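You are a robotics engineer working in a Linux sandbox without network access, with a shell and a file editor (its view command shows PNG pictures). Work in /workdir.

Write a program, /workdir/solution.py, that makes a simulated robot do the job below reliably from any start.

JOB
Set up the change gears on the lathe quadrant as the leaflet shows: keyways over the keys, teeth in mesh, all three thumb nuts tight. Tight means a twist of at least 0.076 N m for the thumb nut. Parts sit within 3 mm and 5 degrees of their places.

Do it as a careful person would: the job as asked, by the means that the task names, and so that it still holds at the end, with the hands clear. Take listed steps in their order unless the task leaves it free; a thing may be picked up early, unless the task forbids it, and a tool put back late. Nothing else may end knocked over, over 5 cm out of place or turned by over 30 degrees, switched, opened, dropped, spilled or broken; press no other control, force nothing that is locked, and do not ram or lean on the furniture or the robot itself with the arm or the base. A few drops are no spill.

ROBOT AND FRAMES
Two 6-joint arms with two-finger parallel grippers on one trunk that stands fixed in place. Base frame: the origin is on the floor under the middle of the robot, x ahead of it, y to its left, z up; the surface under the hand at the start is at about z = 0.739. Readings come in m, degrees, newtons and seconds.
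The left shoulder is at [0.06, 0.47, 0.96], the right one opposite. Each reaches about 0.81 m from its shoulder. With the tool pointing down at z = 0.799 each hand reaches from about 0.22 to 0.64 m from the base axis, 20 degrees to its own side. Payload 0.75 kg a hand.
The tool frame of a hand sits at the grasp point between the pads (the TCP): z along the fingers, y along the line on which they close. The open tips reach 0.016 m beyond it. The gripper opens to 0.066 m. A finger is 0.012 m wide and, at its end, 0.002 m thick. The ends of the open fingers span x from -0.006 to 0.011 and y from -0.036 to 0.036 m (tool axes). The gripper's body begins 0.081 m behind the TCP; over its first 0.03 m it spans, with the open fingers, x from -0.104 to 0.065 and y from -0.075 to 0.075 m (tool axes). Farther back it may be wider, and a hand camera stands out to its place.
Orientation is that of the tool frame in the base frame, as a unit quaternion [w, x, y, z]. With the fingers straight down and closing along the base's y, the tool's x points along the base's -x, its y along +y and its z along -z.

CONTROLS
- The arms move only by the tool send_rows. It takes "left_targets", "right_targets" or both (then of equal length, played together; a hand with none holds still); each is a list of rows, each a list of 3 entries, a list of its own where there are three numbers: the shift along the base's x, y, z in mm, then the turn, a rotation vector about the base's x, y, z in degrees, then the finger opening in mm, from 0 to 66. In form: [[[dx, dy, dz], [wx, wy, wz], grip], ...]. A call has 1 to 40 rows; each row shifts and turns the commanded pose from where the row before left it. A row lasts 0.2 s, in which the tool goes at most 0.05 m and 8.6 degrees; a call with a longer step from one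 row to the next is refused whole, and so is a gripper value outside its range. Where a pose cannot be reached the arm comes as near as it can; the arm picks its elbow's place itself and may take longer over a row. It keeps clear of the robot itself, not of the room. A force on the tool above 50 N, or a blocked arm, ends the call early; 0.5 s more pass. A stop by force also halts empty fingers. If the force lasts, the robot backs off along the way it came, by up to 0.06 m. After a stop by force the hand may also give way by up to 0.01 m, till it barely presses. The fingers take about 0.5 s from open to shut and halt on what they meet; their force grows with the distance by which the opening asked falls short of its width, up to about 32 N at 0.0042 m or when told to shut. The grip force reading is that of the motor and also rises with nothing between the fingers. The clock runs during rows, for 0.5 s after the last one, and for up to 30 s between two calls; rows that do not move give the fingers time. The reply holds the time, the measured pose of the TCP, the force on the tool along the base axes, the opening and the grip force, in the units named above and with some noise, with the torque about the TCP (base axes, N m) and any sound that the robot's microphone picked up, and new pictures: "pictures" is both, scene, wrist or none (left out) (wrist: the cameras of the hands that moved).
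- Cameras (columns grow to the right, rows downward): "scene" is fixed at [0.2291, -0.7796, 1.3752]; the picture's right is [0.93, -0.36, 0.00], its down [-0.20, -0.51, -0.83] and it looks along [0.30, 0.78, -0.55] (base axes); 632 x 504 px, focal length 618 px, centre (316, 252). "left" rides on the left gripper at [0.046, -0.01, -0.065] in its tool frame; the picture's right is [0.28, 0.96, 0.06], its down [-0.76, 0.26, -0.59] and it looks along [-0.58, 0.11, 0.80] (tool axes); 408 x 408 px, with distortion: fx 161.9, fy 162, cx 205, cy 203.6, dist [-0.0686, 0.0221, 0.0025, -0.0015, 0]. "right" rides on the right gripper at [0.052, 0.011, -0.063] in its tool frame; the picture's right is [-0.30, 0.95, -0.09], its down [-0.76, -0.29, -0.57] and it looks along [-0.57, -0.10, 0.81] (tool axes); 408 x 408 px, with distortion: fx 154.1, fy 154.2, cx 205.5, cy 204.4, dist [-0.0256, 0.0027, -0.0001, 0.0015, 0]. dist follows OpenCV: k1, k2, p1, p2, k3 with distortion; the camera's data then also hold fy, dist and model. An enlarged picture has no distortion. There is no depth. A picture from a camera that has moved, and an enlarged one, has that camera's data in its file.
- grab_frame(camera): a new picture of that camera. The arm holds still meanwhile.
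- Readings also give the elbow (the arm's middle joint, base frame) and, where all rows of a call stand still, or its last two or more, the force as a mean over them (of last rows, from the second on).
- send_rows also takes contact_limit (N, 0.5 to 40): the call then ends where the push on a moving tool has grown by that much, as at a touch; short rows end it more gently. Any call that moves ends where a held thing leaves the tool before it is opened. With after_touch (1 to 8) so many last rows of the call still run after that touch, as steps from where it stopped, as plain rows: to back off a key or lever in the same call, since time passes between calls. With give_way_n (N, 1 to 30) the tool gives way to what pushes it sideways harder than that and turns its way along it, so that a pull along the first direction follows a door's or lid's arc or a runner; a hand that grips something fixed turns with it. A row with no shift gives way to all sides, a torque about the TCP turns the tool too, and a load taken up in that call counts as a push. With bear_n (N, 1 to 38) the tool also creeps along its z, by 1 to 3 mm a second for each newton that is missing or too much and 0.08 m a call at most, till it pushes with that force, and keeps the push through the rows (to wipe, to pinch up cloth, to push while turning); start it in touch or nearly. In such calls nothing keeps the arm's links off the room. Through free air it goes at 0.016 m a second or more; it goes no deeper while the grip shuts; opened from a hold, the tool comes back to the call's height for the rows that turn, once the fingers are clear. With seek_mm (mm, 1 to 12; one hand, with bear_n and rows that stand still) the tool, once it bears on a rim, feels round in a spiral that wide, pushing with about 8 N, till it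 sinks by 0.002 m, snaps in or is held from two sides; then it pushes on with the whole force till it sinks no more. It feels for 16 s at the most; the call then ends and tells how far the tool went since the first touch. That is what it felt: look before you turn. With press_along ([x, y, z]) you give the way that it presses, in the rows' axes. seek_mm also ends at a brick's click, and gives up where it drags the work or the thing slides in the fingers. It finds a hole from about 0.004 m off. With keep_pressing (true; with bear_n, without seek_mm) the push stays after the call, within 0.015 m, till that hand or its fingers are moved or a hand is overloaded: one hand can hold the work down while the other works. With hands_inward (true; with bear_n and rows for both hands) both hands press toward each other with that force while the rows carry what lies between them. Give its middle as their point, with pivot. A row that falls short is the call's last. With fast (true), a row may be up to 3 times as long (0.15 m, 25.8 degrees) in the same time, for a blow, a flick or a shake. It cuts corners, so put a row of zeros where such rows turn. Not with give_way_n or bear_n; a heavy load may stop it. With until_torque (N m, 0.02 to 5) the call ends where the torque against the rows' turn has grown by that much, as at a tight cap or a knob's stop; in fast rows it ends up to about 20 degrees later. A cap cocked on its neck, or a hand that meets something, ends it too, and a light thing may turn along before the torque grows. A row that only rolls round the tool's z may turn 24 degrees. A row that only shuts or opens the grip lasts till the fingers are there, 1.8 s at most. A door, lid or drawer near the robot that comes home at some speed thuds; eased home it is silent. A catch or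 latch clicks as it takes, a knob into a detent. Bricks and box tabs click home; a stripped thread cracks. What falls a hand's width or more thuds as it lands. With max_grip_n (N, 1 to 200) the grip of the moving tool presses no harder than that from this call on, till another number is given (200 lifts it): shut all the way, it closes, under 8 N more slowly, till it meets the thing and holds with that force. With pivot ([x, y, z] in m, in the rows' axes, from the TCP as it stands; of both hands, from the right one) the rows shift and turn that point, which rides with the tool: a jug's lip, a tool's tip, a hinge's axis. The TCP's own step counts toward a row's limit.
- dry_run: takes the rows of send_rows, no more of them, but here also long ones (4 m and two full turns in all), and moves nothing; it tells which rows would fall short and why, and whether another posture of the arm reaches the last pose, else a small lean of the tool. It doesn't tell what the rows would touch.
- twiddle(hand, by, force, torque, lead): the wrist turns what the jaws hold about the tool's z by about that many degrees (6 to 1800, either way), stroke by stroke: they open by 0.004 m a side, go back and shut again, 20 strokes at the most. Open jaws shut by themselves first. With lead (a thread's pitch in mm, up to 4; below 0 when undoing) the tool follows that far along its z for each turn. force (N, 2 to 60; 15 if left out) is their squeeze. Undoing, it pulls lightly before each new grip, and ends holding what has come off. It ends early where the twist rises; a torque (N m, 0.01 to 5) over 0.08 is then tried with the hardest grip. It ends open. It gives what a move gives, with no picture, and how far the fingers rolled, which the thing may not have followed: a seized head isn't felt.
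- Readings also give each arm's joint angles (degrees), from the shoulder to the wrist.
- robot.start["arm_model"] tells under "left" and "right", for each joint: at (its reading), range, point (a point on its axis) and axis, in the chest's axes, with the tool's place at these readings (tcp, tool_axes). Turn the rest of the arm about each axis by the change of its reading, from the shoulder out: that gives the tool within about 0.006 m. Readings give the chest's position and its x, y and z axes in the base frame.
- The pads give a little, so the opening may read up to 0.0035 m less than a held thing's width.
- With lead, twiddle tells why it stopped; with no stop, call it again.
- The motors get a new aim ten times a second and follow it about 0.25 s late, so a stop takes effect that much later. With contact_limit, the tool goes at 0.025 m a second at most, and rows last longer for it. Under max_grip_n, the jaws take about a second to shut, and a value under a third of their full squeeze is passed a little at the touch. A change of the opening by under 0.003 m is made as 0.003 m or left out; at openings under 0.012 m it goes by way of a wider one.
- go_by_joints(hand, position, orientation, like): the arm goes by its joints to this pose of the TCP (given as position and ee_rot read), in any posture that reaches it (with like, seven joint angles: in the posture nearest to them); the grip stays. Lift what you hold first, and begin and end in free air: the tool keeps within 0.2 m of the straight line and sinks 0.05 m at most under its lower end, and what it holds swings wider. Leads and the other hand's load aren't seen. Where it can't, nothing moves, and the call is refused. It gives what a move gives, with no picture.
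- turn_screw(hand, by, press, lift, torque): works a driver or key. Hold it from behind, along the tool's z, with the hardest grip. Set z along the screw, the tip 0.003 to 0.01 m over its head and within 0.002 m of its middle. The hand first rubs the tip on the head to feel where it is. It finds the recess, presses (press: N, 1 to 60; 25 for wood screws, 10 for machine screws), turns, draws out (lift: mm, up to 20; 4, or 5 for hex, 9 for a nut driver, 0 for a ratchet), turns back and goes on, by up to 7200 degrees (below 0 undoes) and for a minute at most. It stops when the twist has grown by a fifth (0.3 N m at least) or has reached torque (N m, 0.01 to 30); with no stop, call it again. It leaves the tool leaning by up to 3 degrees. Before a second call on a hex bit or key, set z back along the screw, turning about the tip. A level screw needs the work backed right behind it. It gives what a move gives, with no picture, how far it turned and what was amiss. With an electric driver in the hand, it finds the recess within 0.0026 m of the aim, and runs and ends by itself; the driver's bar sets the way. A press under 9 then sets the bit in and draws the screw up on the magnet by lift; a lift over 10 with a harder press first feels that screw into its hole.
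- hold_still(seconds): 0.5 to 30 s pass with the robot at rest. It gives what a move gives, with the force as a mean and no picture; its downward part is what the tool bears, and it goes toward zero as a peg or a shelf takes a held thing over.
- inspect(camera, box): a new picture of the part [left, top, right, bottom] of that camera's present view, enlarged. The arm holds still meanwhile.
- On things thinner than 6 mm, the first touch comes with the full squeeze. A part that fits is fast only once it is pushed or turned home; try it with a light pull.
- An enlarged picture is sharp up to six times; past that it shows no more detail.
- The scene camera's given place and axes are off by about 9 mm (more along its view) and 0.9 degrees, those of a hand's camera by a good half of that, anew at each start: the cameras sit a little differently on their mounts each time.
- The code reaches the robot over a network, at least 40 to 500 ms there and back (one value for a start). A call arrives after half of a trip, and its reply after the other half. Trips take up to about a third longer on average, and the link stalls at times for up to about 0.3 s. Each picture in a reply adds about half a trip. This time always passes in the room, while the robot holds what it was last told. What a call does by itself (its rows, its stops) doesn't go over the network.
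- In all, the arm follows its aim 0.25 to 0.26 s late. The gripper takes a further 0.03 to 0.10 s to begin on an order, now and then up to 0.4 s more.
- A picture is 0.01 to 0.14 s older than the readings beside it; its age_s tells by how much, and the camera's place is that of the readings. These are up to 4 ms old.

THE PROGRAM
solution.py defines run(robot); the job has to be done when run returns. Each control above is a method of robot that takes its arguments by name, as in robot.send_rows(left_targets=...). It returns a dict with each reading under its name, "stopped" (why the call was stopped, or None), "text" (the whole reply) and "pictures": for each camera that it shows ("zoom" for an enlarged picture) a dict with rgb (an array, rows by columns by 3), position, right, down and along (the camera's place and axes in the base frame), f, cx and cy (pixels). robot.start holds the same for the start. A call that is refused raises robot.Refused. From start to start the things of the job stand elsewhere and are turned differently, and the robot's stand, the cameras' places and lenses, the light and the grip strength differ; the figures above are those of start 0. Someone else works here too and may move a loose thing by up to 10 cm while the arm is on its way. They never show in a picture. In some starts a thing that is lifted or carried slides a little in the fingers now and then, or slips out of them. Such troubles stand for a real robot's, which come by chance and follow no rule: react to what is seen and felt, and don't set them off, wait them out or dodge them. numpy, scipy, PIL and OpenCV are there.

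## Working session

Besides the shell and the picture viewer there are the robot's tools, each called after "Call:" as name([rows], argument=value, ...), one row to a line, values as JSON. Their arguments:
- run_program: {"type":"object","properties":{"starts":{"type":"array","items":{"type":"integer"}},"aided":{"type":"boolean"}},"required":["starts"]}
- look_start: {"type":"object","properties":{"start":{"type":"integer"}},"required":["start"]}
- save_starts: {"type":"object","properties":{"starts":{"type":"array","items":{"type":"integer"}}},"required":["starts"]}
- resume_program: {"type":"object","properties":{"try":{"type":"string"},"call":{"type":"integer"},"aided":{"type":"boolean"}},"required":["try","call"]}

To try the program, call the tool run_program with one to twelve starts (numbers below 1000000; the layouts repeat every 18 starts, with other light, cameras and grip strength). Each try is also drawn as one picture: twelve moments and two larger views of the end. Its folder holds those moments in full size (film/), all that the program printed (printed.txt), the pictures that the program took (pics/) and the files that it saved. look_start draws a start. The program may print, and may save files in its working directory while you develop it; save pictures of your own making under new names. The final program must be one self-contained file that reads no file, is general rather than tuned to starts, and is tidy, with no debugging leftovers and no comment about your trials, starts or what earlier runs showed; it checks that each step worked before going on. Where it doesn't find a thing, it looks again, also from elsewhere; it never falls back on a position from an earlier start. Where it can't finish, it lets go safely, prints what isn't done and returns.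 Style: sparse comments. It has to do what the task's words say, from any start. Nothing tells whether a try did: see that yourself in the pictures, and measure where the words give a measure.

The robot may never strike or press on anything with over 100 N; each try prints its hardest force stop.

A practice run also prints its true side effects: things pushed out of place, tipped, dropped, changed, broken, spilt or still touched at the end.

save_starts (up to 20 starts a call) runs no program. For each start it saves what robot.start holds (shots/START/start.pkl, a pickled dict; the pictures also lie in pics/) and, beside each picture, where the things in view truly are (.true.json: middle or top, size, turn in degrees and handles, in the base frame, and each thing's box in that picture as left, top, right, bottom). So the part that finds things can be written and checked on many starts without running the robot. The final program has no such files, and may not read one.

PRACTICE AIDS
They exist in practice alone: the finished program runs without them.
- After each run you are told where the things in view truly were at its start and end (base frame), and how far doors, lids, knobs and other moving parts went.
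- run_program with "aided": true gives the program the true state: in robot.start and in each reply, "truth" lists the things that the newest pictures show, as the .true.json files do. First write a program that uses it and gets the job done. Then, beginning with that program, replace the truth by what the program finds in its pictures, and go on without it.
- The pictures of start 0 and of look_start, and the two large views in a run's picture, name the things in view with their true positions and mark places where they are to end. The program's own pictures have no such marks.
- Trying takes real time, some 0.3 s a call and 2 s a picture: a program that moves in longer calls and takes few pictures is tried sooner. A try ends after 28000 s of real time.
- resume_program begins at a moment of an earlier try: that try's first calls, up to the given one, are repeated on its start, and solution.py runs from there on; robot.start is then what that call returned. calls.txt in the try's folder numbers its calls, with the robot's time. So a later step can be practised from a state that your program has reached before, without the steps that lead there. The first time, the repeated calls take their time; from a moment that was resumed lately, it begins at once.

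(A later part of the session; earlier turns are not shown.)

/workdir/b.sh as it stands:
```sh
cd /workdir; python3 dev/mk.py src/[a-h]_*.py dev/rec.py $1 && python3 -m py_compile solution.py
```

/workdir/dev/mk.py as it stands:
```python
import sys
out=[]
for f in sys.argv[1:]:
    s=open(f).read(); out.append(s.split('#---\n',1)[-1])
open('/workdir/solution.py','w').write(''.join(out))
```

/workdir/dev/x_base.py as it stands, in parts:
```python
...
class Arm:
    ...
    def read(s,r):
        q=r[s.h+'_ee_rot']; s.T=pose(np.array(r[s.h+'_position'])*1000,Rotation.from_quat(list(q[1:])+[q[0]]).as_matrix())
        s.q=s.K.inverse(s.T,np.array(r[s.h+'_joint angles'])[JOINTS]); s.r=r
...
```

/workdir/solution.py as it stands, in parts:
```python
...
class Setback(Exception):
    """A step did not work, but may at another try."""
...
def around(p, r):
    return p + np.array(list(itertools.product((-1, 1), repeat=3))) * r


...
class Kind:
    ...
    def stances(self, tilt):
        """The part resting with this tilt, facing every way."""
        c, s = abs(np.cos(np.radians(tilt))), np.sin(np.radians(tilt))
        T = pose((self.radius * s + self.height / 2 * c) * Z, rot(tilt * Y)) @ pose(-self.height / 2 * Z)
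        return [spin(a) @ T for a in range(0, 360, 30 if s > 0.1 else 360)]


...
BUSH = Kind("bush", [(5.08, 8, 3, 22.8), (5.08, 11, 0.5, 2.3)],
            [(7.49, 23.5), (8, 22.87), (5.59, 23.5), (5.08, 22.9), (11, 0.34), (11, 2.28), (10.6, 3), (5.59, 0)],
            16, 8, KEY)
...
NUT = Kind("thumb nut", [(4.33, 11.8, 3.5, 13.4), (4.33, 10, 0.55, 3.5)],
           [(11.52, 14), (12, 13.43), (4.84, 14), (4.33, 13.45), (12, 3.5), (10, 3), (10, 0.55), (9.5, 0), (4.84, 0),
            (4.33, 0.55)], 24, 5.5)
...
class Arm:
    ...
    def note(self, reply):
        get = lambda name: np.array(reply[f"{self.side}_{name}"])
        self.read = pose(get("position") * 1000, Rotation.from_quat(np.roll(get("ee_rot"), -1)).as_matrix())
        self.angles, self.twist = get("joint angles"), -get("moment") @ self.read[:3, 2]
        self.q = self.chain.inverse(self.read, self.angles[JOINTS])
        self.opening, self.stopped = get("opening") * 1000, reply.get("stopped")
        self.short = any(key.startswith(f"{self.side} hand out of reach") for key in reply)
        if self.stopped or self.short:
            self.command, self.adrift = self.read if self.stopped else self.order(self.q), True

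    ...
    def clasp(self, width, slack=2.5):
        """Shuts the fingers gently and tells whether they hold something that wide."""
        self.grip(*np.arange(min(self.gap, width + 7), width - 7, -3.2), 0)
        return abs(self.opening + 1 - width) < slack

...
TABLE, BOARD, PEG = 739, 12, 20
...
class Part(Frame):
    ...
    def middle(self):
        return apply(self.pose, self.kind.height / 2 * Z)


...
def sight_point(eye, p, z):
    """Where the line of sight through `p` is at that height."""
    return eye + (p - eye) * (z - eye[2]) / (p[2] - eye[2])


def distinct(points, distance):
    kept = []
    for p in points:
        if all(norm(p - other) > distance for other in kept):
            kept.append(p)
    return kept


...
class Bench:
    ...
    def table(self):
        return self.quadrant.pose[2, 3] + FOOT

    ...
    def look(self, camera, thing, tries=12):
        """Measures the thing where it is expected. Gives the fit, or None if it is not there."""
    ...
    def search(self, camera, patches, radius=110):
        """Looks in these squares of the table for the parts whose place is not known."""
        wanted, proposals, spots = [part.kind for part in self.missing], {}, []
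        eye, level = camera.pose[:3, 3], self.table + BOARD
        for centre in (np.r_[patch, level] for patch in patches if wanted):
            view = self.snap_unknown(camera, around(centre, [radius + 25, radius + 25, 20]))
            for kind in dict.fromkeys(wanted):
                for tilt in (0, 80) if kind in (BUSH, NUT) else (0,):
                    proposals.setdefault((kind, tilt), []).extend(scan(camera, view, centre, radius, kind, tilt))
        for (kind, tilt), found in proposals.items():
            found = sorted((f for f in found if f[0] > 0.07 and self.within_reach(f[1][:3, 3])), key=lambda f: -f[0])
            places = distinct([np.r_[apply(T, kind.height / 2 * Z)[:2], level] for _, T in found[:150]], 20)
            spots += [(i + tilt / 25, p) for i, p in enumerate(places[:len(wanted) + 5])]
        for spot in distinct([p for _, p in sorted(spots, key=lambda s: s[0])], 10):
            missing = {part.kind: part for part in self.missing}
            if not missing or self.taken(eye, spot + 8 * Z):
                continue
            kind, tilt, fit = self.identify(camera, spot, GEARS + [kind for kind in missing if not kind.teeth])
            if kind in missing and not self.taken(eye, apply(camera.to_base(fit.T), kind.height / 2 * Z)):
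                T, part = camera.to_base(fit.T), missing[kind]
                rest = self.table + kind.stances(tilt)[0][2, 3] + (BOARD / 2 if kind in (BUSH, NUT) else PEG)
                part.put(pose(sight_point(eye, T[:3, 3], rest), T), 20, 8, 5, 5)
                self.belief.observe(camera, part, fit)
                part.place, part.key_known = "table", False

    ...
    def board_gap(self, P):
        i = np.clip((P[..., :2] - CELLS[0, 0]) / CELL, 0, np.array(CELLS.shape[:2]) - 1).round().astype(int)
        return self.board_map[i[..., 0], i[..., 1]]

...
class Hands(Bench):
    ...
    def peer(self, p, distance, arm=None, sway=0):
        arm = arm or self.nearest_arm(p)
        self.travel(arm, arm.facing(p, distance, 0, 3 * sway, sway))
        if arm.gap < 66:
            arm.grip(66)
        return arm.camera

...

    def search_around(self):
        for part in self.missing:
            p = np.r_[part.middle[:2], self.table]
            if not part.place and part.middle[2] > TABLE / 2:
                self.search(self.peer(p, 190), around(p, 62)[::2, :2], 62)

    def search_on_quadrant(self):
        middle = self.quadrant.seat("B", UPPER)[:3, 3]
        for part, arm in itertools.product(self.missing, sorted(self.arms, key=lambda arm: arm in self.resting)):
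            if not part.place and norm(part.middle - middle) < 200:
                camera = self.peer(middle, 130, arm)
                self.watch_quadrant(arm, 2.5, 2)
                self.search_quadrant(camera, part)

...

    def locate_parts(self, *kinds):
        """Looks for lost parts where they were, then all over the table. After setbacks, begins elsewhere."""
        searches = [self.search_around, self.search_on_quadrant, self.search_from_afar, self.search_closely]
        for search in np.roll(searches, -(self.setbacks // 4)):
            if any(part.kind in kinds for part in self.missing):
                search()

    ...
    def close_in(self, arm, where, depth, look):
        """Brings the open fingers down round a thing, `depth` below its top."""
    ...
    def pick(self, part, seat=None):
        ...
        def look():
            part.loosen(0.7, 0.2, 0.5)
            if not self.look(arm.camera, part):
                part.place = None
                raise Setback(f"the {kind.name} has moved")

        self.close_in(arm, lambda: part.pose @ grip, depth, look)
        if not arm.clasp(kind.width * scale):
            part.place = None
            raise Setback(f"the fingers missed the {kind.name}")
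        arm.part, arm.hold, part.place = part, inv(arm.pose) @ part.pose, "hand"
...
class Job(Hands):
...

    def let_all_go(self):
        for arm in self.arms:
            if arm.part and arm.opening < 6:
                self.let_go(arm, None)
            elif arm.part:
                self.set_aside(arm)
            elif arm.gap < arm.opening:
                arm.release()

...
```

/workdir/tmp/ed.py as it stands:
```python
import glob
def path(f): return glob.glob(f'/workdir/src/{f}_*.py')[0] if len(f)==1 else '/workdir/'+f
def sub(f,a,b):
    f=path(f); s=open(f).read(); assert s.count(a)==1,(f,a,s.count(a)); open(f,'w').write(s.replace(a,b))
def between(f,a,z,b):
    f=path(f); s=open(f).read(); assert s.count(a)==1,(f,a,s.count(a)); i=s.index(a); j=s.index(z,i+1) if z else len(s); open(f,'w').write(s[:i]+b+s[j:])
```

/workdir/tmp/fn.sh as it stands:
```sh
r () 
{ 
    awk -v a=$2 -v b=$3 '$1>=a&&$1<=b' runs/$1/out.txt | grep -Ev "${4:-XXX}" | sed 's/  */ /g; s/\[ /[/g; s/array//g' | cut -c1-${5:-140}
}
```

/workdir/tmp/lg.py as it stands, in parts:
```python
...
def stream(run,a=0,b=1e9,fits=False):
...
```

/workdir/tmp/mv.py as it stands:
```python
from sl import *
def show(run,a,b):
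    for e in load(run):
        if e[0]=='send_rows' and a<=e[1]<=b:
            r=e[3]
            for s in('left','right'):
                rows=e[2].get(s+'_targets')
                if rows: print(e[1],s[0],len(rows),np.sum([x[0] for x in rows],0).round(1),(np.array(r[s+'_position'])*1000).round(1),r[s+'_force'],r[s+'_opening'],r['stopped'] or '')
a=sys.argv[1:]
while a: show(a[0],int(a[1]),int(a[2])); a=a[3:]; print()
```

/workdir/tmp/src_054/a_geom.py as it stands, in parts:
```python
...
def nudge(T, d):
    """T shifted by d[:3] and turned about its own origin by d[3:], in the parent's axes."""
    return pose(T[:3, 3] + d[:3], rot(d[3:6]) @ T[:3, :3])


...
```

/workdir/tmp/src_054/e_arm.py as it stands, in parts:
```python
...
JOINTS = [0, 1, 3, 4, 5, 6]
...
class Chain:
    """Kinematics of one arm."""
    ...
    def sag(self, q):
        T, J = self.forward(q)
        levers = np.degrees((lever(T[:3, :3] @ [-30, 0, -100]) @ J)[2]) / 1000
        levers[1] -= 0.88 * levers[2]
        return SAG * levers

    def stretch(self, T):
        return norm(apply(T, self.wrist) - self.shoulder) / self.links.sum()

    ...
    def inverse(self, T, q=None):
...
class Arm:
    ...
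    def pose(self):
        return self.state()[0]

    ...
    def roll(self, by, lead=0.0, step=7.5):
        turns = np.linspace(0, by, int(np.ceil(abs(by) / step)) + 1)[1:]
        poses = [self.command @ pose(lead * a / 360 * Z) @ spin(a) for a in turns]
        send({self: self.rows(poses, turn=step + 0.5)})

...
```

```bash
cd /workdir; . tmp/fn.sh; r 057_start81 1060 1330 "quadrant|hold|keyed|press|carry|lower|close_in|flip|brass|bush|fibre gear 0\.[6-9][0-9] \[" 130 | grep -v ' 0$' | head -40; r 057_start81 385 432 "keyed|hold" 130 | tail -12;  cd tmp; python3 mv.py 057_start81 394 400 057_start81 420 430
```

```text
1060 look right fibre gear 0.21 seen 1.00 inn [-0.9 3.7 7.1 -3.7 10.8 -0.7] err [-404.5 157.1 29.1 -166.9]
1060 SETBACK the fibre gear is not where it was
1080 id scene [689. -127. 758.] 1.46 fibre gear 0 [-6.3 22.9 8.1 -21.4]
1092 look right fibre gear 0.12 seen 1.00 inn [-3.3 9.2 5.6 0.1 -0. -0.8] err [-19.1 46.4 20.8 -22.2]
1092 SETBACK the fibre gear is not where it was
1113 id scene [689. -127. 758.] 1.46 fibre gear 0 [-5.6 21.7 7.6 -21.3]
1124 look right fibre gear 0.10 seen 1.00 inn [-1.8 7.4 4.5 0.2 -0.2 -1.1] err [-17.3 44.1 19.5 -22.4]
1124 SETBACK the fibre gear is not where it was
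1145 id scene [689. -127. 758.] 1.50 fibre gear 0 [-6.4 22.9 8.2 -21.4]
1156 look right fibre gear 0.08 seen 1.00 inn [10.6 -7. 0.4 -0.3 -0.2 0.9] err [-6. 30.8 15.8 -20.5]
1156 SETBACK the fibre gear is not where it was
1177 id scene [689. -127. 758.] 1.49 fibre gear 0 [-5.9 22.1 7.9 -21.4]
1188 look right fibre gear 0.10 seen 1.00 inn [11.8 -8.4 -0.4 -0.3 -0.3 4.4] err [-4.7 29.3 15. -17. ]
1188 SETBACK the fibre gear is not where it was
403 look right quadrant 0.64 seen 0.84 inn [-0.3 0.2 0.2 -0. 0.2 -0.1] err [5. 2.5 0. 0.2]
404 measure right bush 0.62 seen 1.00 inn [0.1 -0.2 0.8 0.6 0.4 -0.1] err [5. 2.6 -1. 0.6]
404 EXAMINE bush B [0.2 0.1 17.2 -0.3 0.7 -0.6] F0 q-82 
406 look right iron gear 0.63 seen 1.00 inn [0.1 0.3 0.2 0. -0. 0. ] err [7.4 4.1 0.3 0.8]
406 plan iron gear right 34.57 [(15, 0.91, 23)]
410 look right iron gear 0.59 seen 1.00 inn [0.2 -0. 0.2 -0.1 -0.1 -0. ] err [7.6 4. 0.3 0.8]
419 look right iron gear 0.59 seen 1.00 inn [-0.3 -0.1 -0.3 0. -0.1 0. ] err [7.4 3.9 -0.1 0.8]
424 SETBACK the fingers met something
428 TEXT ['right hand out of reach, approached as far as the arm can: row 2 (row 2: the arm is stretched; short by 0.006 m and 1.0
429 look right quadrant 0.00 seen 0.00 inn [0. 0. 0. 0. 0. 0.] err [5.2 2.6 -0.1 0.2]
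430 look right quadrant 0.00 seen 0.00 inn [0. 0. 0. 0. 0. 0.] err [5.2 2.6 -0.1 0.2]
430 SETBACK the quadrant is not where it was
394 r 6 [ 0.2  1.5 -0.1] [ 661.4 -358.8  819. ] [12.6, 3.0, -1.8] 0.066 
395 r 7 [ 0.4 -0.2 -0.9] [ 661.4 -359.6  817.9] [12.7, 3.2, -2.5] 0.066 
397 r 14 [ -1.3  -1.1 -20.3] [ 661.8 -359.5  809. ] [3.9, 1.0, 1.6] 0.066 
398 r 13 [-0.4  1.2 -3. ] [ 662.2 -359.7  809.1] [-2.7, -0.7, 2.7] 0.066 
399 r 2 [23.5  4.7 38.8] [ 683.5 -357.2  837.7] [-8.3, -1.8, -0.9] 0.066 
400 r 4 [0. 0. 0.] [ 683.5 -356.8  837.7] [-3.7, -1.4, -0.7] 0.066 

420 r 17 [ -1.2  -0.8 -18.4] [ 667.6 -357.4  815.3] [-0.2, -0.5, 3.3] 0.066 
421 r 16 [ 0.1  0.2 -3. ] [ 667.1 -357.6  813.8] [0.2, 1.2, 2.2] 0.066 
422 r 17 [ 0.1  0.6 -2.9] [ 666.9 -358.3  810. ] [2.1, 0.7, 2.3] 0.066 
423 r 16 [ 0.1 -0.2 -3. ] [ 666.4 -357.2  806.6] [-4.4, -0.1, 3.1] 0.066 
424 r 16 [ 0.3 -0.3 -2.8] [ 667.5 -358.4  804.3] [1.9, 0.9, 2.6] 0.066 
425 r 2 [27.4  7.2 42.5] [ 692.3 -353.2  839.9] [-15.2, -4.4, 0.9] 0.066 
426 r 4 [0. 0. 0.] [ 692.6 -353.2  840.4] [-15.0, -4.6, 0.0] 0.066 
427 r 4 [25.3  5.  58.8] [ 719.8 -347.3  898.7] [2.7, 0.4, 1.3] 0.066 
428 r 21 [-407.9  344.1  -17.6] [ 738.6 -341.8  939.5] [-7.7, -2.8, 0.4] 0.066 
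```

```bash
cd /workdir/tmp; cat fr.py | head -40; cat lg.py
```

```text
from sl import *; from lg import stream
from e_arm import *
out={}
for d in sorted(glob.glob('/workdir/runs/04[578]_*')+glob.glob('/workdir/runs/054_*')):
    run=d.split('/')[-1]; C=None; R={'left':[],'right':[]}; cmd={}; last={}
    try:
      for e in stream(run,0,420):
        r=e[3]
        if C is None: C={s:Chain(r,s) for s in R}
        for s in R:
            if s+'_position' not in r: continue
            if e[0]=='go_by_joints' and e[2]['hand']==s:
                cmd[s]=pose(np.array(e[2]['position'])*1000,Rotation.from_quat(np.roll(e[2]['orientation'],-1)).as_matrix())
            rows=e[0]=='send_rows' and e[2].get(s+'_targets')
            if not rows and e[0]!='go_by_joints': continue
            q=C[s].inverse(pose(np.array(r[s+'_position'])*1000,Rotation.from_quat(np.roll(r[s+'_ee_rot'],-1)).as_matrix()),np.array(r[s+'_joint angles'])[JOINTS])
            if rows and s in cmd:
                for a,b,g in rows: cmd[s]=nudge(cmd[s],np.r_[a,b])
                if r.get('stopped') or any('out of reach' in k for k in r): del cmd[s]
                else: R[s].append(np.r_[e[1],q-last[s],C[s].inverse(cmd[s],q)-q-C[s].sag(q),q])
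            last[s]=q
    except FileNotFoundError: continue
    for s in R: out[run[:3]+run[-3:].lstrip('t')+s[0]]=np.array(R[s])
pickle.dump(out,open('fr.pkl','wb'))
import pickle
def stream(run,a=0,b=1e9,fits=False):
    f=open('/workdir/runs/'+run+'/log.pkl','rb')
    while True:
        try: e=pickle.load(f)
        except Exception: return
        if e[0]=='fit':
            if fits and a<=e[1]<=b: yield e
            continue
        if e[1]>b: return
        if e[1]>=a: yield e
```

```bash
cd /workdir/tmp; cat > ds.py <<'E'
from sl import *; from lg import stream
from e_arm import *
np.set_printoptions(precision=1,suppress=True,linewidth=200)
run,s,a,b=sys.argv[1],sys.argv[2],int(sys.argv[3]),int(sys.argv[4]); C=None; cmd=None
for e in stream(run,0,b):
    r=e[3]
    if C is None: C=Chain(r,s)
    if s+'_position' not in r: continue
    gj=e[0]=='go_by_joints' and e[2]['hand']==s
    if gj: cmd=pose(np.array(e[2]['position'])*1000,Rotation.from_quat(np.roll(e[2]['orientation'],-1)).as_matrix())
    rows=e[0]=='send_rows' and e[2].get(s+'_targets')
    if not rows and not gj or cmd is None: continue
    q=C.inverse(pose(np.array(r[s+'_position'])*1000,Rotation.from_quat(np.roll(r[s+'_ee_rot'],-1)).as_matrix()),np.array(r[s+'_joint angles'])[JOINTS])
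    for x,y,g in rows or []: cmd=nudge(cmd,np.r_[x,y])
    if e[1]>=a or gj: print(e[1],'GJ' if gj else len(rows),q.round(),C.inverse(cmd,q)-q-C.sag(q),round(C.stretch(cmd),2),[k[:60] for k in r if 'reach' in k])
E
python3 ds.py 057_start81 right 345 445
```

```text
4 GJ [38. -2. 90. -0. 93. 38.] [ 0.  -0.1  0.1  0.1 -0.1  0. ] 0.78 []
382 27 [13. 50. 50. -4. 73. -1.] [-1.5 -4.8 10.4  2.2 -5.  -5.2] 0.91 []
384 6 [13. 48. 54. -4. 65. -0.] [-1.5 -6.4 10.7  2.4 -5.  -5.5] 0.9 []
385 9 [13. 49. 57. -4. 60. -0.] [-1.6 -3.9  9.5  2.8 -4.2 -5.8] 0.89 []
386 1 [13. 49. 57. -4. 60. -0.] [-1.6 -3.9  9.6  2.8 -4.2 -5.8] 0.89 []
388 8 [12. 51. 58. -4. 57. -1.] [-1.4 -3.8  9.6  2.5 -4.5 -5.8] 0.89 []
389 5 [12. 51. 58. -4. 57. -1.] [-1.6 -5.3  9.5  2.8 -4.2 -6.1] 0.89 []
390 5 [12. 51. 57. -4. 56. -1.] [-1.5 -5.5 10.   2.8 -4.4 -6.1] 0.89 []
391 6 [12. 51. 58. -4. 56. -1.] [-1.6 -5.6  9.6  2.7 -4.4 -6.3] 0.89 []
392 6 [11. 51. 58. -4. 56. -1.] [-1.4 -5.5  9.6  2.8 -4.4 -6. ] 0.89 []
393 6 [11. 51. 57. -3. 56. -1.] [-1.4 -5.4  9.7  2.8 -4.4 -6.1] 0.89 []
394 6 [11. 51. 57. -3. 56. -1.] [-1.2 -5.3 10.   2.6 -4.6 -6.2] 0.89 []
395 7 [11. 51. 58. -4. 55. -1.] [-1.2 -5.1  9.5  2.7 -4.2 -5.9] 0.89 []
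397 14 [11. 51. 58. -3. 53. -1.] [-1.3 -3.8  9.1  2.7 -3.9 -6.2] 0.88 []
398 13 [11. 51. 58. -3. 53. -1.] [-1.1 -3.6  9.3  2.8 -4.3 -6.3] 0.88 []
399 2 [11. 52. 53. -4. 55.  0.] [-1.  -5.1 10.6  3.1 -5.4 -6.1] 0.9 []
400 4 [11. 52. 53. -4. 55. -0.] [-1.  -5.1 10.6  2.8 -5.4 -6. ] 0.9 []
401 4 [11. 52. 45. -4. 58.  0.] [-1.1 -6.6 11.3  2.6 -5.3 -5.3] 0.92 []
402 21 [62. 38. 69. -2. 71. -4.] [ 1.  -3.8  6.   2.  -2.4 -3.3] 0.85 []
405 20 [12. 47. 51. -3. 70. -2.] [-1.4 -4.5  9.8  2.4 -4.8 -5.1] 0.91 []
407 7 [13. 48. 50. -9. 66. 22.] [-0.8 -5.5 12.5  1.8 -6.7 -3.8] 0.9 []
408 13 [13. 50. 53. -9. 61. 23.] [-1.2 -4.8 11.3  1.8 -6.1 -4.4] 0.9 []
409 1 [13. 50. 53. -9. 61. 23.] [-1.2 -5.  11.5  1.8 -6.4 -4.3] 0.9 []
411 10 [ 13.  52.  54. -10.  59.  23.] [-0.8 -4.7 11.7  1.9 -6.6 -4.5] 0.89 []
412 9 [ 13.  52.  55. -10.  58.  23.] [-0.8 -5.5 10.5  1.9 -5.5 -4.7] 0.89 []
413 7 [ 13.  52.  54. -10.  58.  23.] [-0.8 -5.8 11.1  1.8 -5.8 -4.2] 0.89 []
414 8 [ 13.  52.  55. -10.  58.  23.] [-0.7 -5.4 10.7  1.9 -5.9 -4.4] 0.89 []
415 7 [ 13.  52.  53. -10.  58.  23.] [-0.7 -5.9 12.   1.9 -6.5 -4.3] 0.89 []
416 9 [ 13.  52.  54. -10.  58.  23.] [-1.1 -5.8 11.5  1.9 -6.4 -4.4] 0.89 []
417 8 [ 13.  52.  54. -10.  58.  23.] [-1.2 -5.7 11.4  2.  -6.3 -4.9] 0.89 []
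418 8 [ 13.  52.  54. -10.  58.  23.] [-1.1 -5.4 11.3  1.9 -6.3 -4.7] 0.89 []
420 17 [ 13.  53.  54. -10.  57.  24.] [-1.1 -4.7 11.4  1.9 -6.2 -4.6] 0.89 []
421 16 [ 13.  53.  55. -10.  57.  23.] [-1.1 -4.4 11.3  1.9 -6.3 -4.7] 0.89 []
422 17 [ 13.  53.  55. -11.  56.  24.] [-1.1 -4.3 10.8  2.2 -5.9 -4.6] 0.89 []
423 16 [ 13.  53.  55. -10.  55.  24.] [-1.1 -4.2 10.6  2.  -5.7 -5.1] 0.89 []
424 16 [ 13.  54.  55. -10.  56.  24.] [-1.1 -4.4 11.1  2.1 -6.1 -4.9] 0.89 []
425 2 [ 13.  54.  48. -11.  57.  24.] [-0.9 -5.4 11.8  2.2 -6.6 -4.6] 0.91 []
426 4 [ 13.  54.  48. -11.  57.  24.] [-0.9 -5.4 12.   2.  -6.7 -4.4] 0.91 []
427 4 [ 13.  56.  36. -10.  62.  23.] [-0.9 -7.6 16.2  1.8 -8.6 -4.1] 0.94 []
428 21 [ 13.  57.  27. -10.  65.  22.] [ 49.9 -22.2  47.2   9.6   3.7 -29.3] 0.85 ['right hand out of reach, approached as far as the arm can']
433 GJ [ 14.  57.  27. -10.  65.  22.] [-0.1 -1.   0.6 -0.  -0.2  0.3] 0.99 []
434 4 [ 14.  52.  27. -10.  70.  21.] [-0.  -1.2  0.6  0.3 -0.  -0.2] 0.99 []
435 26 [ 81. -12. 115.  -3.  80.  -2.] [ 0.3 -0.9  0.5  0.1 -0.  -0.2] 0.62 []
438 25 [ 15. -26. 135.  -3.  73.  -2.] [-0.6 -0.8  0.4  0.3  0.1 -0.3] 0.48 []
443 28 [  4.  48.  55.  14.  71. -60.] [-0.3  1.  -0.9  0.1  0.4 -0.4] 0.93 []
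445 31 [  7.  49.  54.   8.  69. 131.] [ 0.2  0.5 -0.1  0.2 -0.4  0.1] 0.93 []
```

```bash
cd /workdir/tmp; python3 ds.py 057_start81 right 0 382 > ds.txt; python3 - <<'E'
import re
L=open('/workdir/tmp/ds.txt').read().split('\n'); last=None
for i,l in enumerate(L):
    m=re.findall(r'\[([-\d. ]+)\]',l)
    if len(m)<2: continue
    v=[float(x) for x in m[1].split()]
    if last and max(abs(a-b) for a,b in zip(v,last))>2.2: print(L[i-1]); print(l); print(); n=globals().get('n',0)+1
    if globals().get('n',0)>3: break
    last=v
E
```

```text
9 25 [ 14. -26. 135.  -0.  71.   0.] [-0.6 -1.   0.4  0.1  0.2 -0.5] 0.47 []
26 28 [50. 46. 46.  0. 88. -0.] [ 0.1  1.4 -1.6 -0.   1.1  0.1] 0.96 []

168 7 [  39.   35.  100.   33.   48. -107.] [-0.9 -1.   1.1 -0.4 -0.2  0.2] 0.71 []
169 7 [  40.   35.  100.   33.   48. -107.] [ 1.4 -2.5  4.3  0.1 -0.2 -4.1] 0.69 ['left hand out of reach, approached as far as the arm can']

177 13 [ 39.  32.  88.  26.  58. -89.] [ 0.7 -3.2  4.1  0.1 -0.4 -3.5] 0.76 []
180 23 [ 17. -22. 131.  -5.  73.   4.] [-2.5 -5.2  4.   1.8  0.8 -6. ] 0.47 []

180 23 [ 17. -22. 131.  -5.  73.   4.] [-2.5 -5.2  4.   1.8  0.8 -6. ] 0.47 []
190 20 [ 39.  31.  90.  21.  44. -56.] [ 0.7 -1.9  4.3  1.7 -0.6 -5.2] 0.75 []
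```

```bash
cd /workdir; grep "^169 TEXT" runs/057_start81/out.txt; grep -h "TEXT" runs/05[47]*/out.txt runs/048*/out.txt | sed 's/^[0-9]* TEXT //; s/[0-9][0-9.]*/N/g; s/\(N, \)*N/N/g' | cut -c1-330 | sort | uniq -c | sort -rn | head -20
```

```text
169 TEXT ['left hand out of reach, approached as far as the arm can: row 2 (row 2: joint 4, 6 at its end (1 is at the shoulder); short by 0.004 m and 1.0 degrees)']
     14 ['stopped in row N (right hand): the held thing left the tool; the commanded pose is now the measured one']
     10 ["right hand out of reach, approached as far as the arm can: row N (row N: the arm would meet the robot's body; short by N m and N degrees)"]
      6 ['left hand out of reach, approached as far as the arm can: row N (row N: joint N at its end (N is at the shoulder); short by N m and N degrees)']
      5 ['stopped in row N (right hand): the force on the tool passed its limit at N N (the readings are from after the stop); the commanded pose is now the measured one']
      5 ["left hand out of reach, approached as far as the arm can: row N (row N: the arm would meet the robot's body; short by N m and N degrees)"]
      2 ['stopped in row N (left hand): the force on the tool passed its limit at N N (the readings are from after the stop); the commanded pose is now the measured one']
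      2 ['right hand out of reach, approached as far as the arm can: row N (row N: joint N at its end (N is at the shoulder); short by N m and N degrees)']
      1 ['stopped in row N (left hand): the held thing left the tool; the commanded pose is now the measured one']
      1 ['right hand out of reach, approached as far as the arm can: row N (row N: the arm is stretched; short by N m and N degrees)']
```

```bash
cd /workdir/tmp; python3 mv.py 057_start81 166 176;  python3 ds.py 057_start81 right 166 180 | tail -n +2; python3 ds.py 057_start81 left 166 180 | tail -n +2; cd ..; for r in $(grep -l "out of reach" runs/05[47]*/out.txt runs/048*/out.txt); do echo -n "$r: "; grep -B1 "out of reach" $r | grep -v TEXT | awk '{printf "%s %s; ", $1,$2}'; echo; done
```

```text
166 l 7 [ 2.1 -3.7  4.1] [431.5  45.  790.7] [2.6, 0.3, -0.7] 0.0092 
166 r 7 [ 3.2 -3.8 -0.1] [ 374.9 -123.2  775.3] [7.9, 9.9, 0.1] 0.0139 
167 l 7 [-41.    4.1  -5. ] [394.9  45.5 790.1] [9.2, -8.5, -4.6] 0.0092 
167 r 7 [-28.5   0.3  -0.6] [ 351.2 -126.8  775.7] [7.7, 7.9, 0.3] 0.0139 
168 l 7 [-0.4 -0.  -0. ] [393.3  45.3 790.1] [7.4, -7.8, -2.5] 0.0092 
168 r 7 [ 2.9 -3.7 -0.2] [ 349.9 -127.3  775.9] [4.4, 6.4, -1.4] 0.0139 
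169 l 7 [-39.2   1.5  -1.7] [392.4  45.2 790.1] [8.7, -8.6, -1.6] 0.0092 
169 r 7 [-27.9   1.5  -0.4] [ 349.1 -127.3  775.9] [8.5, 6.0, -0.4] 0.0139 
170 l 4 [ 6.3 -1.8  8.6] [398.7  51.5 790.5] [4.7, -5.0, -4.6] 0.0092 
170 r 4 [22.5  5.9 -0.4] [ 352.5 -120.   775.7] [-7.9, -5.6, 0.9] 0.0142 
171 l 1 [ 0.1  8.2 -8.3] [398.8  52.3 790.1] [8.8, -7.7, -3.5] 0.0092 
172 l 4 [0. 0. 0.] [400.   53.2 790.3] [0.2, 0.1, 0.4] 0.0162 
173 r 1 [ 5.4  7.6 -1.8] [ 360.  -114.   775.5] [-13.5, -9.7, 3.0] 0.0142 
174 r 4 [0. 0. 0.] [ 367.  -112.4  778.1] [-10.2, -7.4, 0.9] 0.0218 
175 l 12 [ 2.2 -0.6 70.9] [394.1  52.7 857.6] [0.0, 0.3, -5.3] 0.0162 

166 7 [  38.   37.   96.   32.   48. -103.] [-1.  -1.   1.1 -0.2  0.   0.2] 0.74 []
167 7 [  39.   35.   99.   33.   48. -108.] [-0.2 -1.1  1.1 -0.5 -0.   0.1] 0.71 []
168 7 [  39.   35.  100.   33.   48. -107.] [-0.9 -1.   1.1 -0.4 -0.2  0.2] 0.71 []
169 7 [  40.   35.  100.   33.   48. -107.] [ 1.4 -2.5  4.3  0.1 -0.2 -4.1] 0.69 ['left hand out of reach, approached as far as the arm can']
170 4 [  40.   36.   98.   32.   48. -103.] [-0.4 -1.9  3.3  1.3 -1.8 -2.4] 0.71 []
173 1 [  40.   37.   95.   31.   49. -100.] [-0.1 -1.4  2.8  1.  -1.1 -2.7] 0.73 []
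174 4 [ 40.  37.  94.  31.  49. -99.] [ 0.4 -1.5  3.6  0.5 -1.  -3.6] 0.73 []
177 13 [ 39.  32.  88.  26.  58. -89.] [ 0.7 -3.2  4.1  0.1 -0.4 -3.5] 0.76 []
180 23 [ 17. -22. 131.  -5.  73.   4.] [-2.5 -5.2  4.   1.8  0.8 -6. ] 0.47 []
166 7 [  45.   38.  104.  142.   15. -149.] [ 0.9 -0.4 -0.6  1.6  0.4 -1.5] 0.69 []
167 7 [  51.   36.  111.  174.   17. -174.] [ 1.3 -0.7  0.3  3.4  0.2 -3. ] 0.64 []
168 7 [  51.   36.  111.  175.   17. -175.] [ 1.1 -0.6  0.1  2.2  0.1 -1.9] 0.64 []
169 7 [  51.   36.  112.  176.   17. -176.] [  7.8  -2.7   5.1  28.1   3.8 -18.9] 0.61 ['left hand out of reach, approached as far as the arm can']
170 4 [  50.   35.  112.  169.   17. -171.] [  8.2  -3.2   4.8  28.7   3.6 -19.5] 0.61 []
171 1 [  50.   35.  112.  170.   17. -171.] [  7.7  -2.9   5.4  28.8   3.3 -19.7] 0.6 []
172 4 [  50.   35.  112.  170.   17. -172.] [  7.8  -2.9   5.4  28.2   3.3 -19.2] 0.6 []
175 12 [  50.   25.  113.  157.    9. -158.] [  7.4  -3.1   4.   56.8   3.1 -48.3] 0.61 []
176 GJ [  50.   25.  113.  159.    9. -160.] [ 0.   0.   0.  -1.6 -0.4  1.6] 0.63 []
runs/054_start68/out.txt: 1410 look; 1419 look; 
runs/054_start69/out.txt: 166 carry; -- ; 1646 carry; 
runs/054_start71/out.txt: 1418 carry; 
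runs/054_start81/out.txt: 163 carry; 
runs/057_start71/out.txt: 453 press; 454 press; 455 press; 
runs/057_start81/out.txt: 168 carry; -- ; 424 SETBACK; 
runs/057_start84/out.txt: 1600 carry; 
runs/057_start87/out.txt: 180 carry; 181 carry; 
runs/048_start48/out.txt: 1627 carry; 
runs/048_start63/out.txt: 161 carry; 
```

```bash
cd /workdir/tmp; cat > e_1.py <<'E'
from ed import *
sub('e','''any(key.startswith(f"{self.side} hand out of reach") for key in reply)''','''any("hand out of reach" in key for key in reply)''')
between('g','''    def search_around(self):''','''    def search_on_quadrant''','''    def search_around(self):
        places = [np.r_[part.middle[:2], self.table] for part in self.missing if part.middle[2] > TABLE / 2]
        for p in distinct(places, 30):
            if self.missing:
                self.search(self.peer(p, 190), around(p, 62)[::2, :2], 62)

''')
between('g','''    def locate_parts(self''','''            if any(part.kind in kinds''','''    def search_anew(self):
        """Looks at all loose parts again, since one may have been taken for another."""
        for part in self.parts:
            if part.place == "table":
                part.place = None
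        self.search_around()

    def locate_parts(self, *kinds):
        """Looks for lost parts where they were, then all over the table. After setbacks, begins elsewhere."""
        searches = [self.search_around, self.search_on_quadrant, self.search_from_afar, self.search_closely,
                    self.search_anew]
        for search in np.roll(searches, -(self.setbacks // 2)):
''')
sub('g','''            if not self.look(arm.camera, part):
                part.place = None
                raise Setback(f"the {kind.name} has moved")

        self.close_in(arm, lambda: part.pose @ grip, depth, look)
        if not arm.clasp(kind.width * scale):
            part.place = None
''','''            if not self.look(arm.camera, part):
                raise Setback(f"the {kind.name} has moved")

        part.place = None
        self.close_in(arm, lambda: part.pose @ grip, depth, look)
        if not arm.clasp(kind.width * scale):
''')
sub('f','''                rest = self.table + kind.stances(tilt)[0][2, 3] + (BOARD / 2 if kind in (BUSH, NUT) else PEG)
''','''                pegged = self.board_gap(sight_point(eye, T[:3, 3], self.table + PEG)) < 0
                rest = self.table + kind.stances(tilt)[0][2, 3] + (BOARD / 2 if kind in (BUSH, NUT) else PEG * pegged)
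''')
sub('h','''    def let_all_go(self):
        for arm in self.arms:
''','''    def let_all_go(self):
        for arm in self.arms:
            arm.adrift = True
''')
E
python3 e_1.py; cd ..; sh b.sh; python3 -c "import ast;ast.parse(open('solution.py').read())"
grep " CK " runs/057_start86/out.txt | head -3; grep -h "force on the tool" -B2 runs/05[47]*/out.txt | cut -c1-210 | sed 's/  */ /g; s/array//g'
```

```text
0 CK 0 survey
131 CK 1 draw_near
403 CK 2 get_bearings
537 press 30 29.09 [ 1.3 0.1 -0.9 0.6 -0.4 -0.1] F28 q-86 bus 275,44 764 y0 t0|ste 275,44 777 y0 t1
538 press 35 27.41 [ 1.6 0.1 -1.7 0.6 -0.4 -0.1] F30 q-86 bus 275,44 764 y0 t0|ste 275,44 775 y0 t1
539 TEXT ['stopped in row 3 (right hand): the force on the tool passed its limit at 50 N (the readings are from after the stop); the commanded pose is now the measured one']
--
1505 carry [-0. 2. -0.] [ 5. 7. 6. -3.] (([ 1., -1., 1.]), [-12.1, 7.5, -0.1], 22.9) (([ 0., -0., 1.]), [-12.5, -8.4, 0.6], 13.3) [([0.75, 0.795], 0)]
1506 carry [-1. 1. 0.] [ 5. 7. 6. -3.] (([2., 0., 0.]), [3.9, -4.0, -3.5], 22.9) (([ 1., -1., 1.]), [-4.6, -3.0, -3.3], 13.1) [([0.749, 0.795], 0)]
1507 TEXT ['stopped in row 7 (left hand): the force on the tool passed its limit at 50 N (the readings are from after the stop); the commanded pose is now the measured one']
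1507 SETBACK stopped in row 7 (left hand): the force on the tool passed its limit at 50 N (the readings are from after the stop); the commanded pose is now the measured one
--
479 press 35 19.09 [-0.8 -3.3 -0.8 -0.4 0.1 -0.1] F37 q-62 bus 271,36 764 y3 t0|ste 271,36 767 y1 t0
480 press 40 19.00 [-0.9 -3.2 -0.1 -0.5 0.2 -0.3] F42 q-62 bus 271,36 764 y3 t0|ste 271,36 767 y1 t0
481 TEXT ['stopped in row 3 (right hand): the force on the tool passed its limit at 50 N (the readings are from after the stop); the commanded pose is now the measured one']
--
422 press 35 19.58 [ -2.6 -5.6 -11.7 -1. 0.4 0.1] F26 q-82 bus 275,41 763 y1 t0|ste 274,41 767 y0 t1
423 press 35 18.71 [-2.1 -5.5 -0.9 -1.2 0.5 0.1] F37 q-82 bus 275,41 763 y1 t0|ste 275,41 766 y0 t1
424 TEXT ['stopped in row 4 (right hand): the force on the tool passed its limit at 50 N (the readings are from after the stop); the commanded pose is now the measured one']
--
1430 carry [-3. -1. -0.] [ 4. -1. 6. 1.] (([1., 1., 0.]), [-10.7, 8.8, -5.9], 26.1) (([3., 2., 2.]), [7.8, 4.9, -3.2], 14.7) [([0.739, 0.791], 0)]
1431 carry [-2. -1. 0.] [ 3. -1. 6. 1.] (([ 1., 1., -0.]), [-16.3, 11.1, 0.7], 26.1) (([3., 1., 2.]), [-18.3, -14.7, 3.2], 14.7) [([0.739, 0.791], 0)]
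1432 TEXT ['stopped in row 4 (right hand): the force on the tool passed its limit at 50 N (the readings are from after the stop); the commanded pose is now the measured one']
1432 SETBACK stopped in row 4 (right hand): the force on the tool passed its limit at 50 N (the readings are from after the stop); the commanded pose is now the measured one
```

```bash
cd /workdir/tmp; python3 ds.py 057_start90 right 1429 1434 | tail -n 6; python3 mv.py 057_start90 1431 1433;  python3 ds.py 054_start78 left 1504 1509 | tail -n 6; python3 mv.py 054_start78 1506 1508
```

```text
4 GJ [52. 18. 75.  0. 88. 52.] [-0.   0.  -0.   0.   0.2 -0. ] 0.85 []
115 GJ [ 39.  21. 113.  55.  21. -77.] [ 0.  -0.   0.  -0.8  0.4  0.9] 0.63 []
1429 7 [ 35.  59.  51.  21.  64. -74.] [ 0.1 -0.3  1.9 -0.1 -2.3  0.5] 0.94 []
1430 7 [ 35.  59.  51.  21.  64. -74.] [ 0.2 -2.1  3.6 -0.  -3.   0.4] 0.93 []
1431 7 [ 34.  70.  28.  20.  75. -71.] [ 0.1 -1.2  3.7 -0.2 -2.9  0.3] 0.98 []
1432 7 [ 34.  70.  27.  20.  75. -71.] [ 0.5 -3.2  5.9  0.2 -4.1  0.1] 0.98 []
1431 l 7 [ 30.9  13.6 -13.6] [538.7 112.9 802. ] [-16.3, 11.1, 0.7] 0.0261 
1431 r 7 [32.1  6.6 -8.7] [542.2 -66.4 775.3] [-18.3, -14.7, 3.2] 0.0147 
1432 l 7 [-4.4 -5.1 10. ] [538.2 112.  802.4] [-13.1, 6.5, -1.6] 0.0261 stopped in row 4 (right hand): the force on the tool passed its limit at 50 N (the readings are from after the stop); the commanded pose is now the measured one
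1432 r 7 [-1.6  2.9 10.8] [542.5 -68.1 775.8] [16.0, 9.7, -0.8] 0.0147 stopped in row 4 (right hand): the force on the tool passed its limit at 50 N (the readings are from after the stop); the commanded pose is now the measured one
1433 l 1 [ 4.8 -6.8  6. ] [539.3 111.1 802.3] [-11.0, 7.4, 0.4] 0.0261 

1504 7 [ 37.  52.  60.  25.  51. -56.] [-0.6 -0.3  1.7 -0.5 -2.1  0.7] 0.91 []
1505 7 [ 35.  59.  47.  23.  58. -54.] [-0.7  1.   1.1 -0.3 -2.4  0.8] 0.95 []
1506 7 [ 35.  59.  47.  23.  57. -53.] [-0.6 -0.5  2.  -0.2 -2.4  0.4] 0.95 []
1507 7 [ 34.  67.  27.  21.  68. -50.] [-0.6  2.3  1.5  0.5 -3.9  0.6] 0.99 []
1508 1 [ 33.  69.  28.  22.  66. -50.] [-0.2 -0.2  3.2  1.3 -4.3  0.1] 0.99 []
1509 4 [ 33.  68.  28.  22.  66. -50.] [-0.2  0.6  3.1  0.7 -4.2  0.2] 0.99 []
1506 l 7 [ 0.5  0.5 10.7] [541.   49.1 802.6] [3.9, -4.0, -3.5] 0.0229 
1506 r 7 [-1.9  7.6  9.9] [ 586.  -117.4  781.2] [-4.6, -3.0, -3.3] 0.0131 
1507 l 7 [31.   0.1 -9.6] [573.   50.3 819. ] [-18.5, 10.5, -5.5] 0.0229 stopped in row 7 (left hand): the force on the tool passed its limit at 50 N (the readings are from after the stop); the commanded pose is now the measured one
1507 r 7 [39.2 -6.9 -8.8] [ 621.4 -111.3  782.5] [8.9, 6.3, -0.4] 0.0133 stopped in row 7 (left hand): the force on the tool passed its limit at 50 N (the readings are from after the stop); the commanded pose is now the measured one
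1508 l 1 [ 0.  -8.5  6. ] [574.1  48.7 804.1] [20.7, -12.5, -6.5] 0.0229 
```

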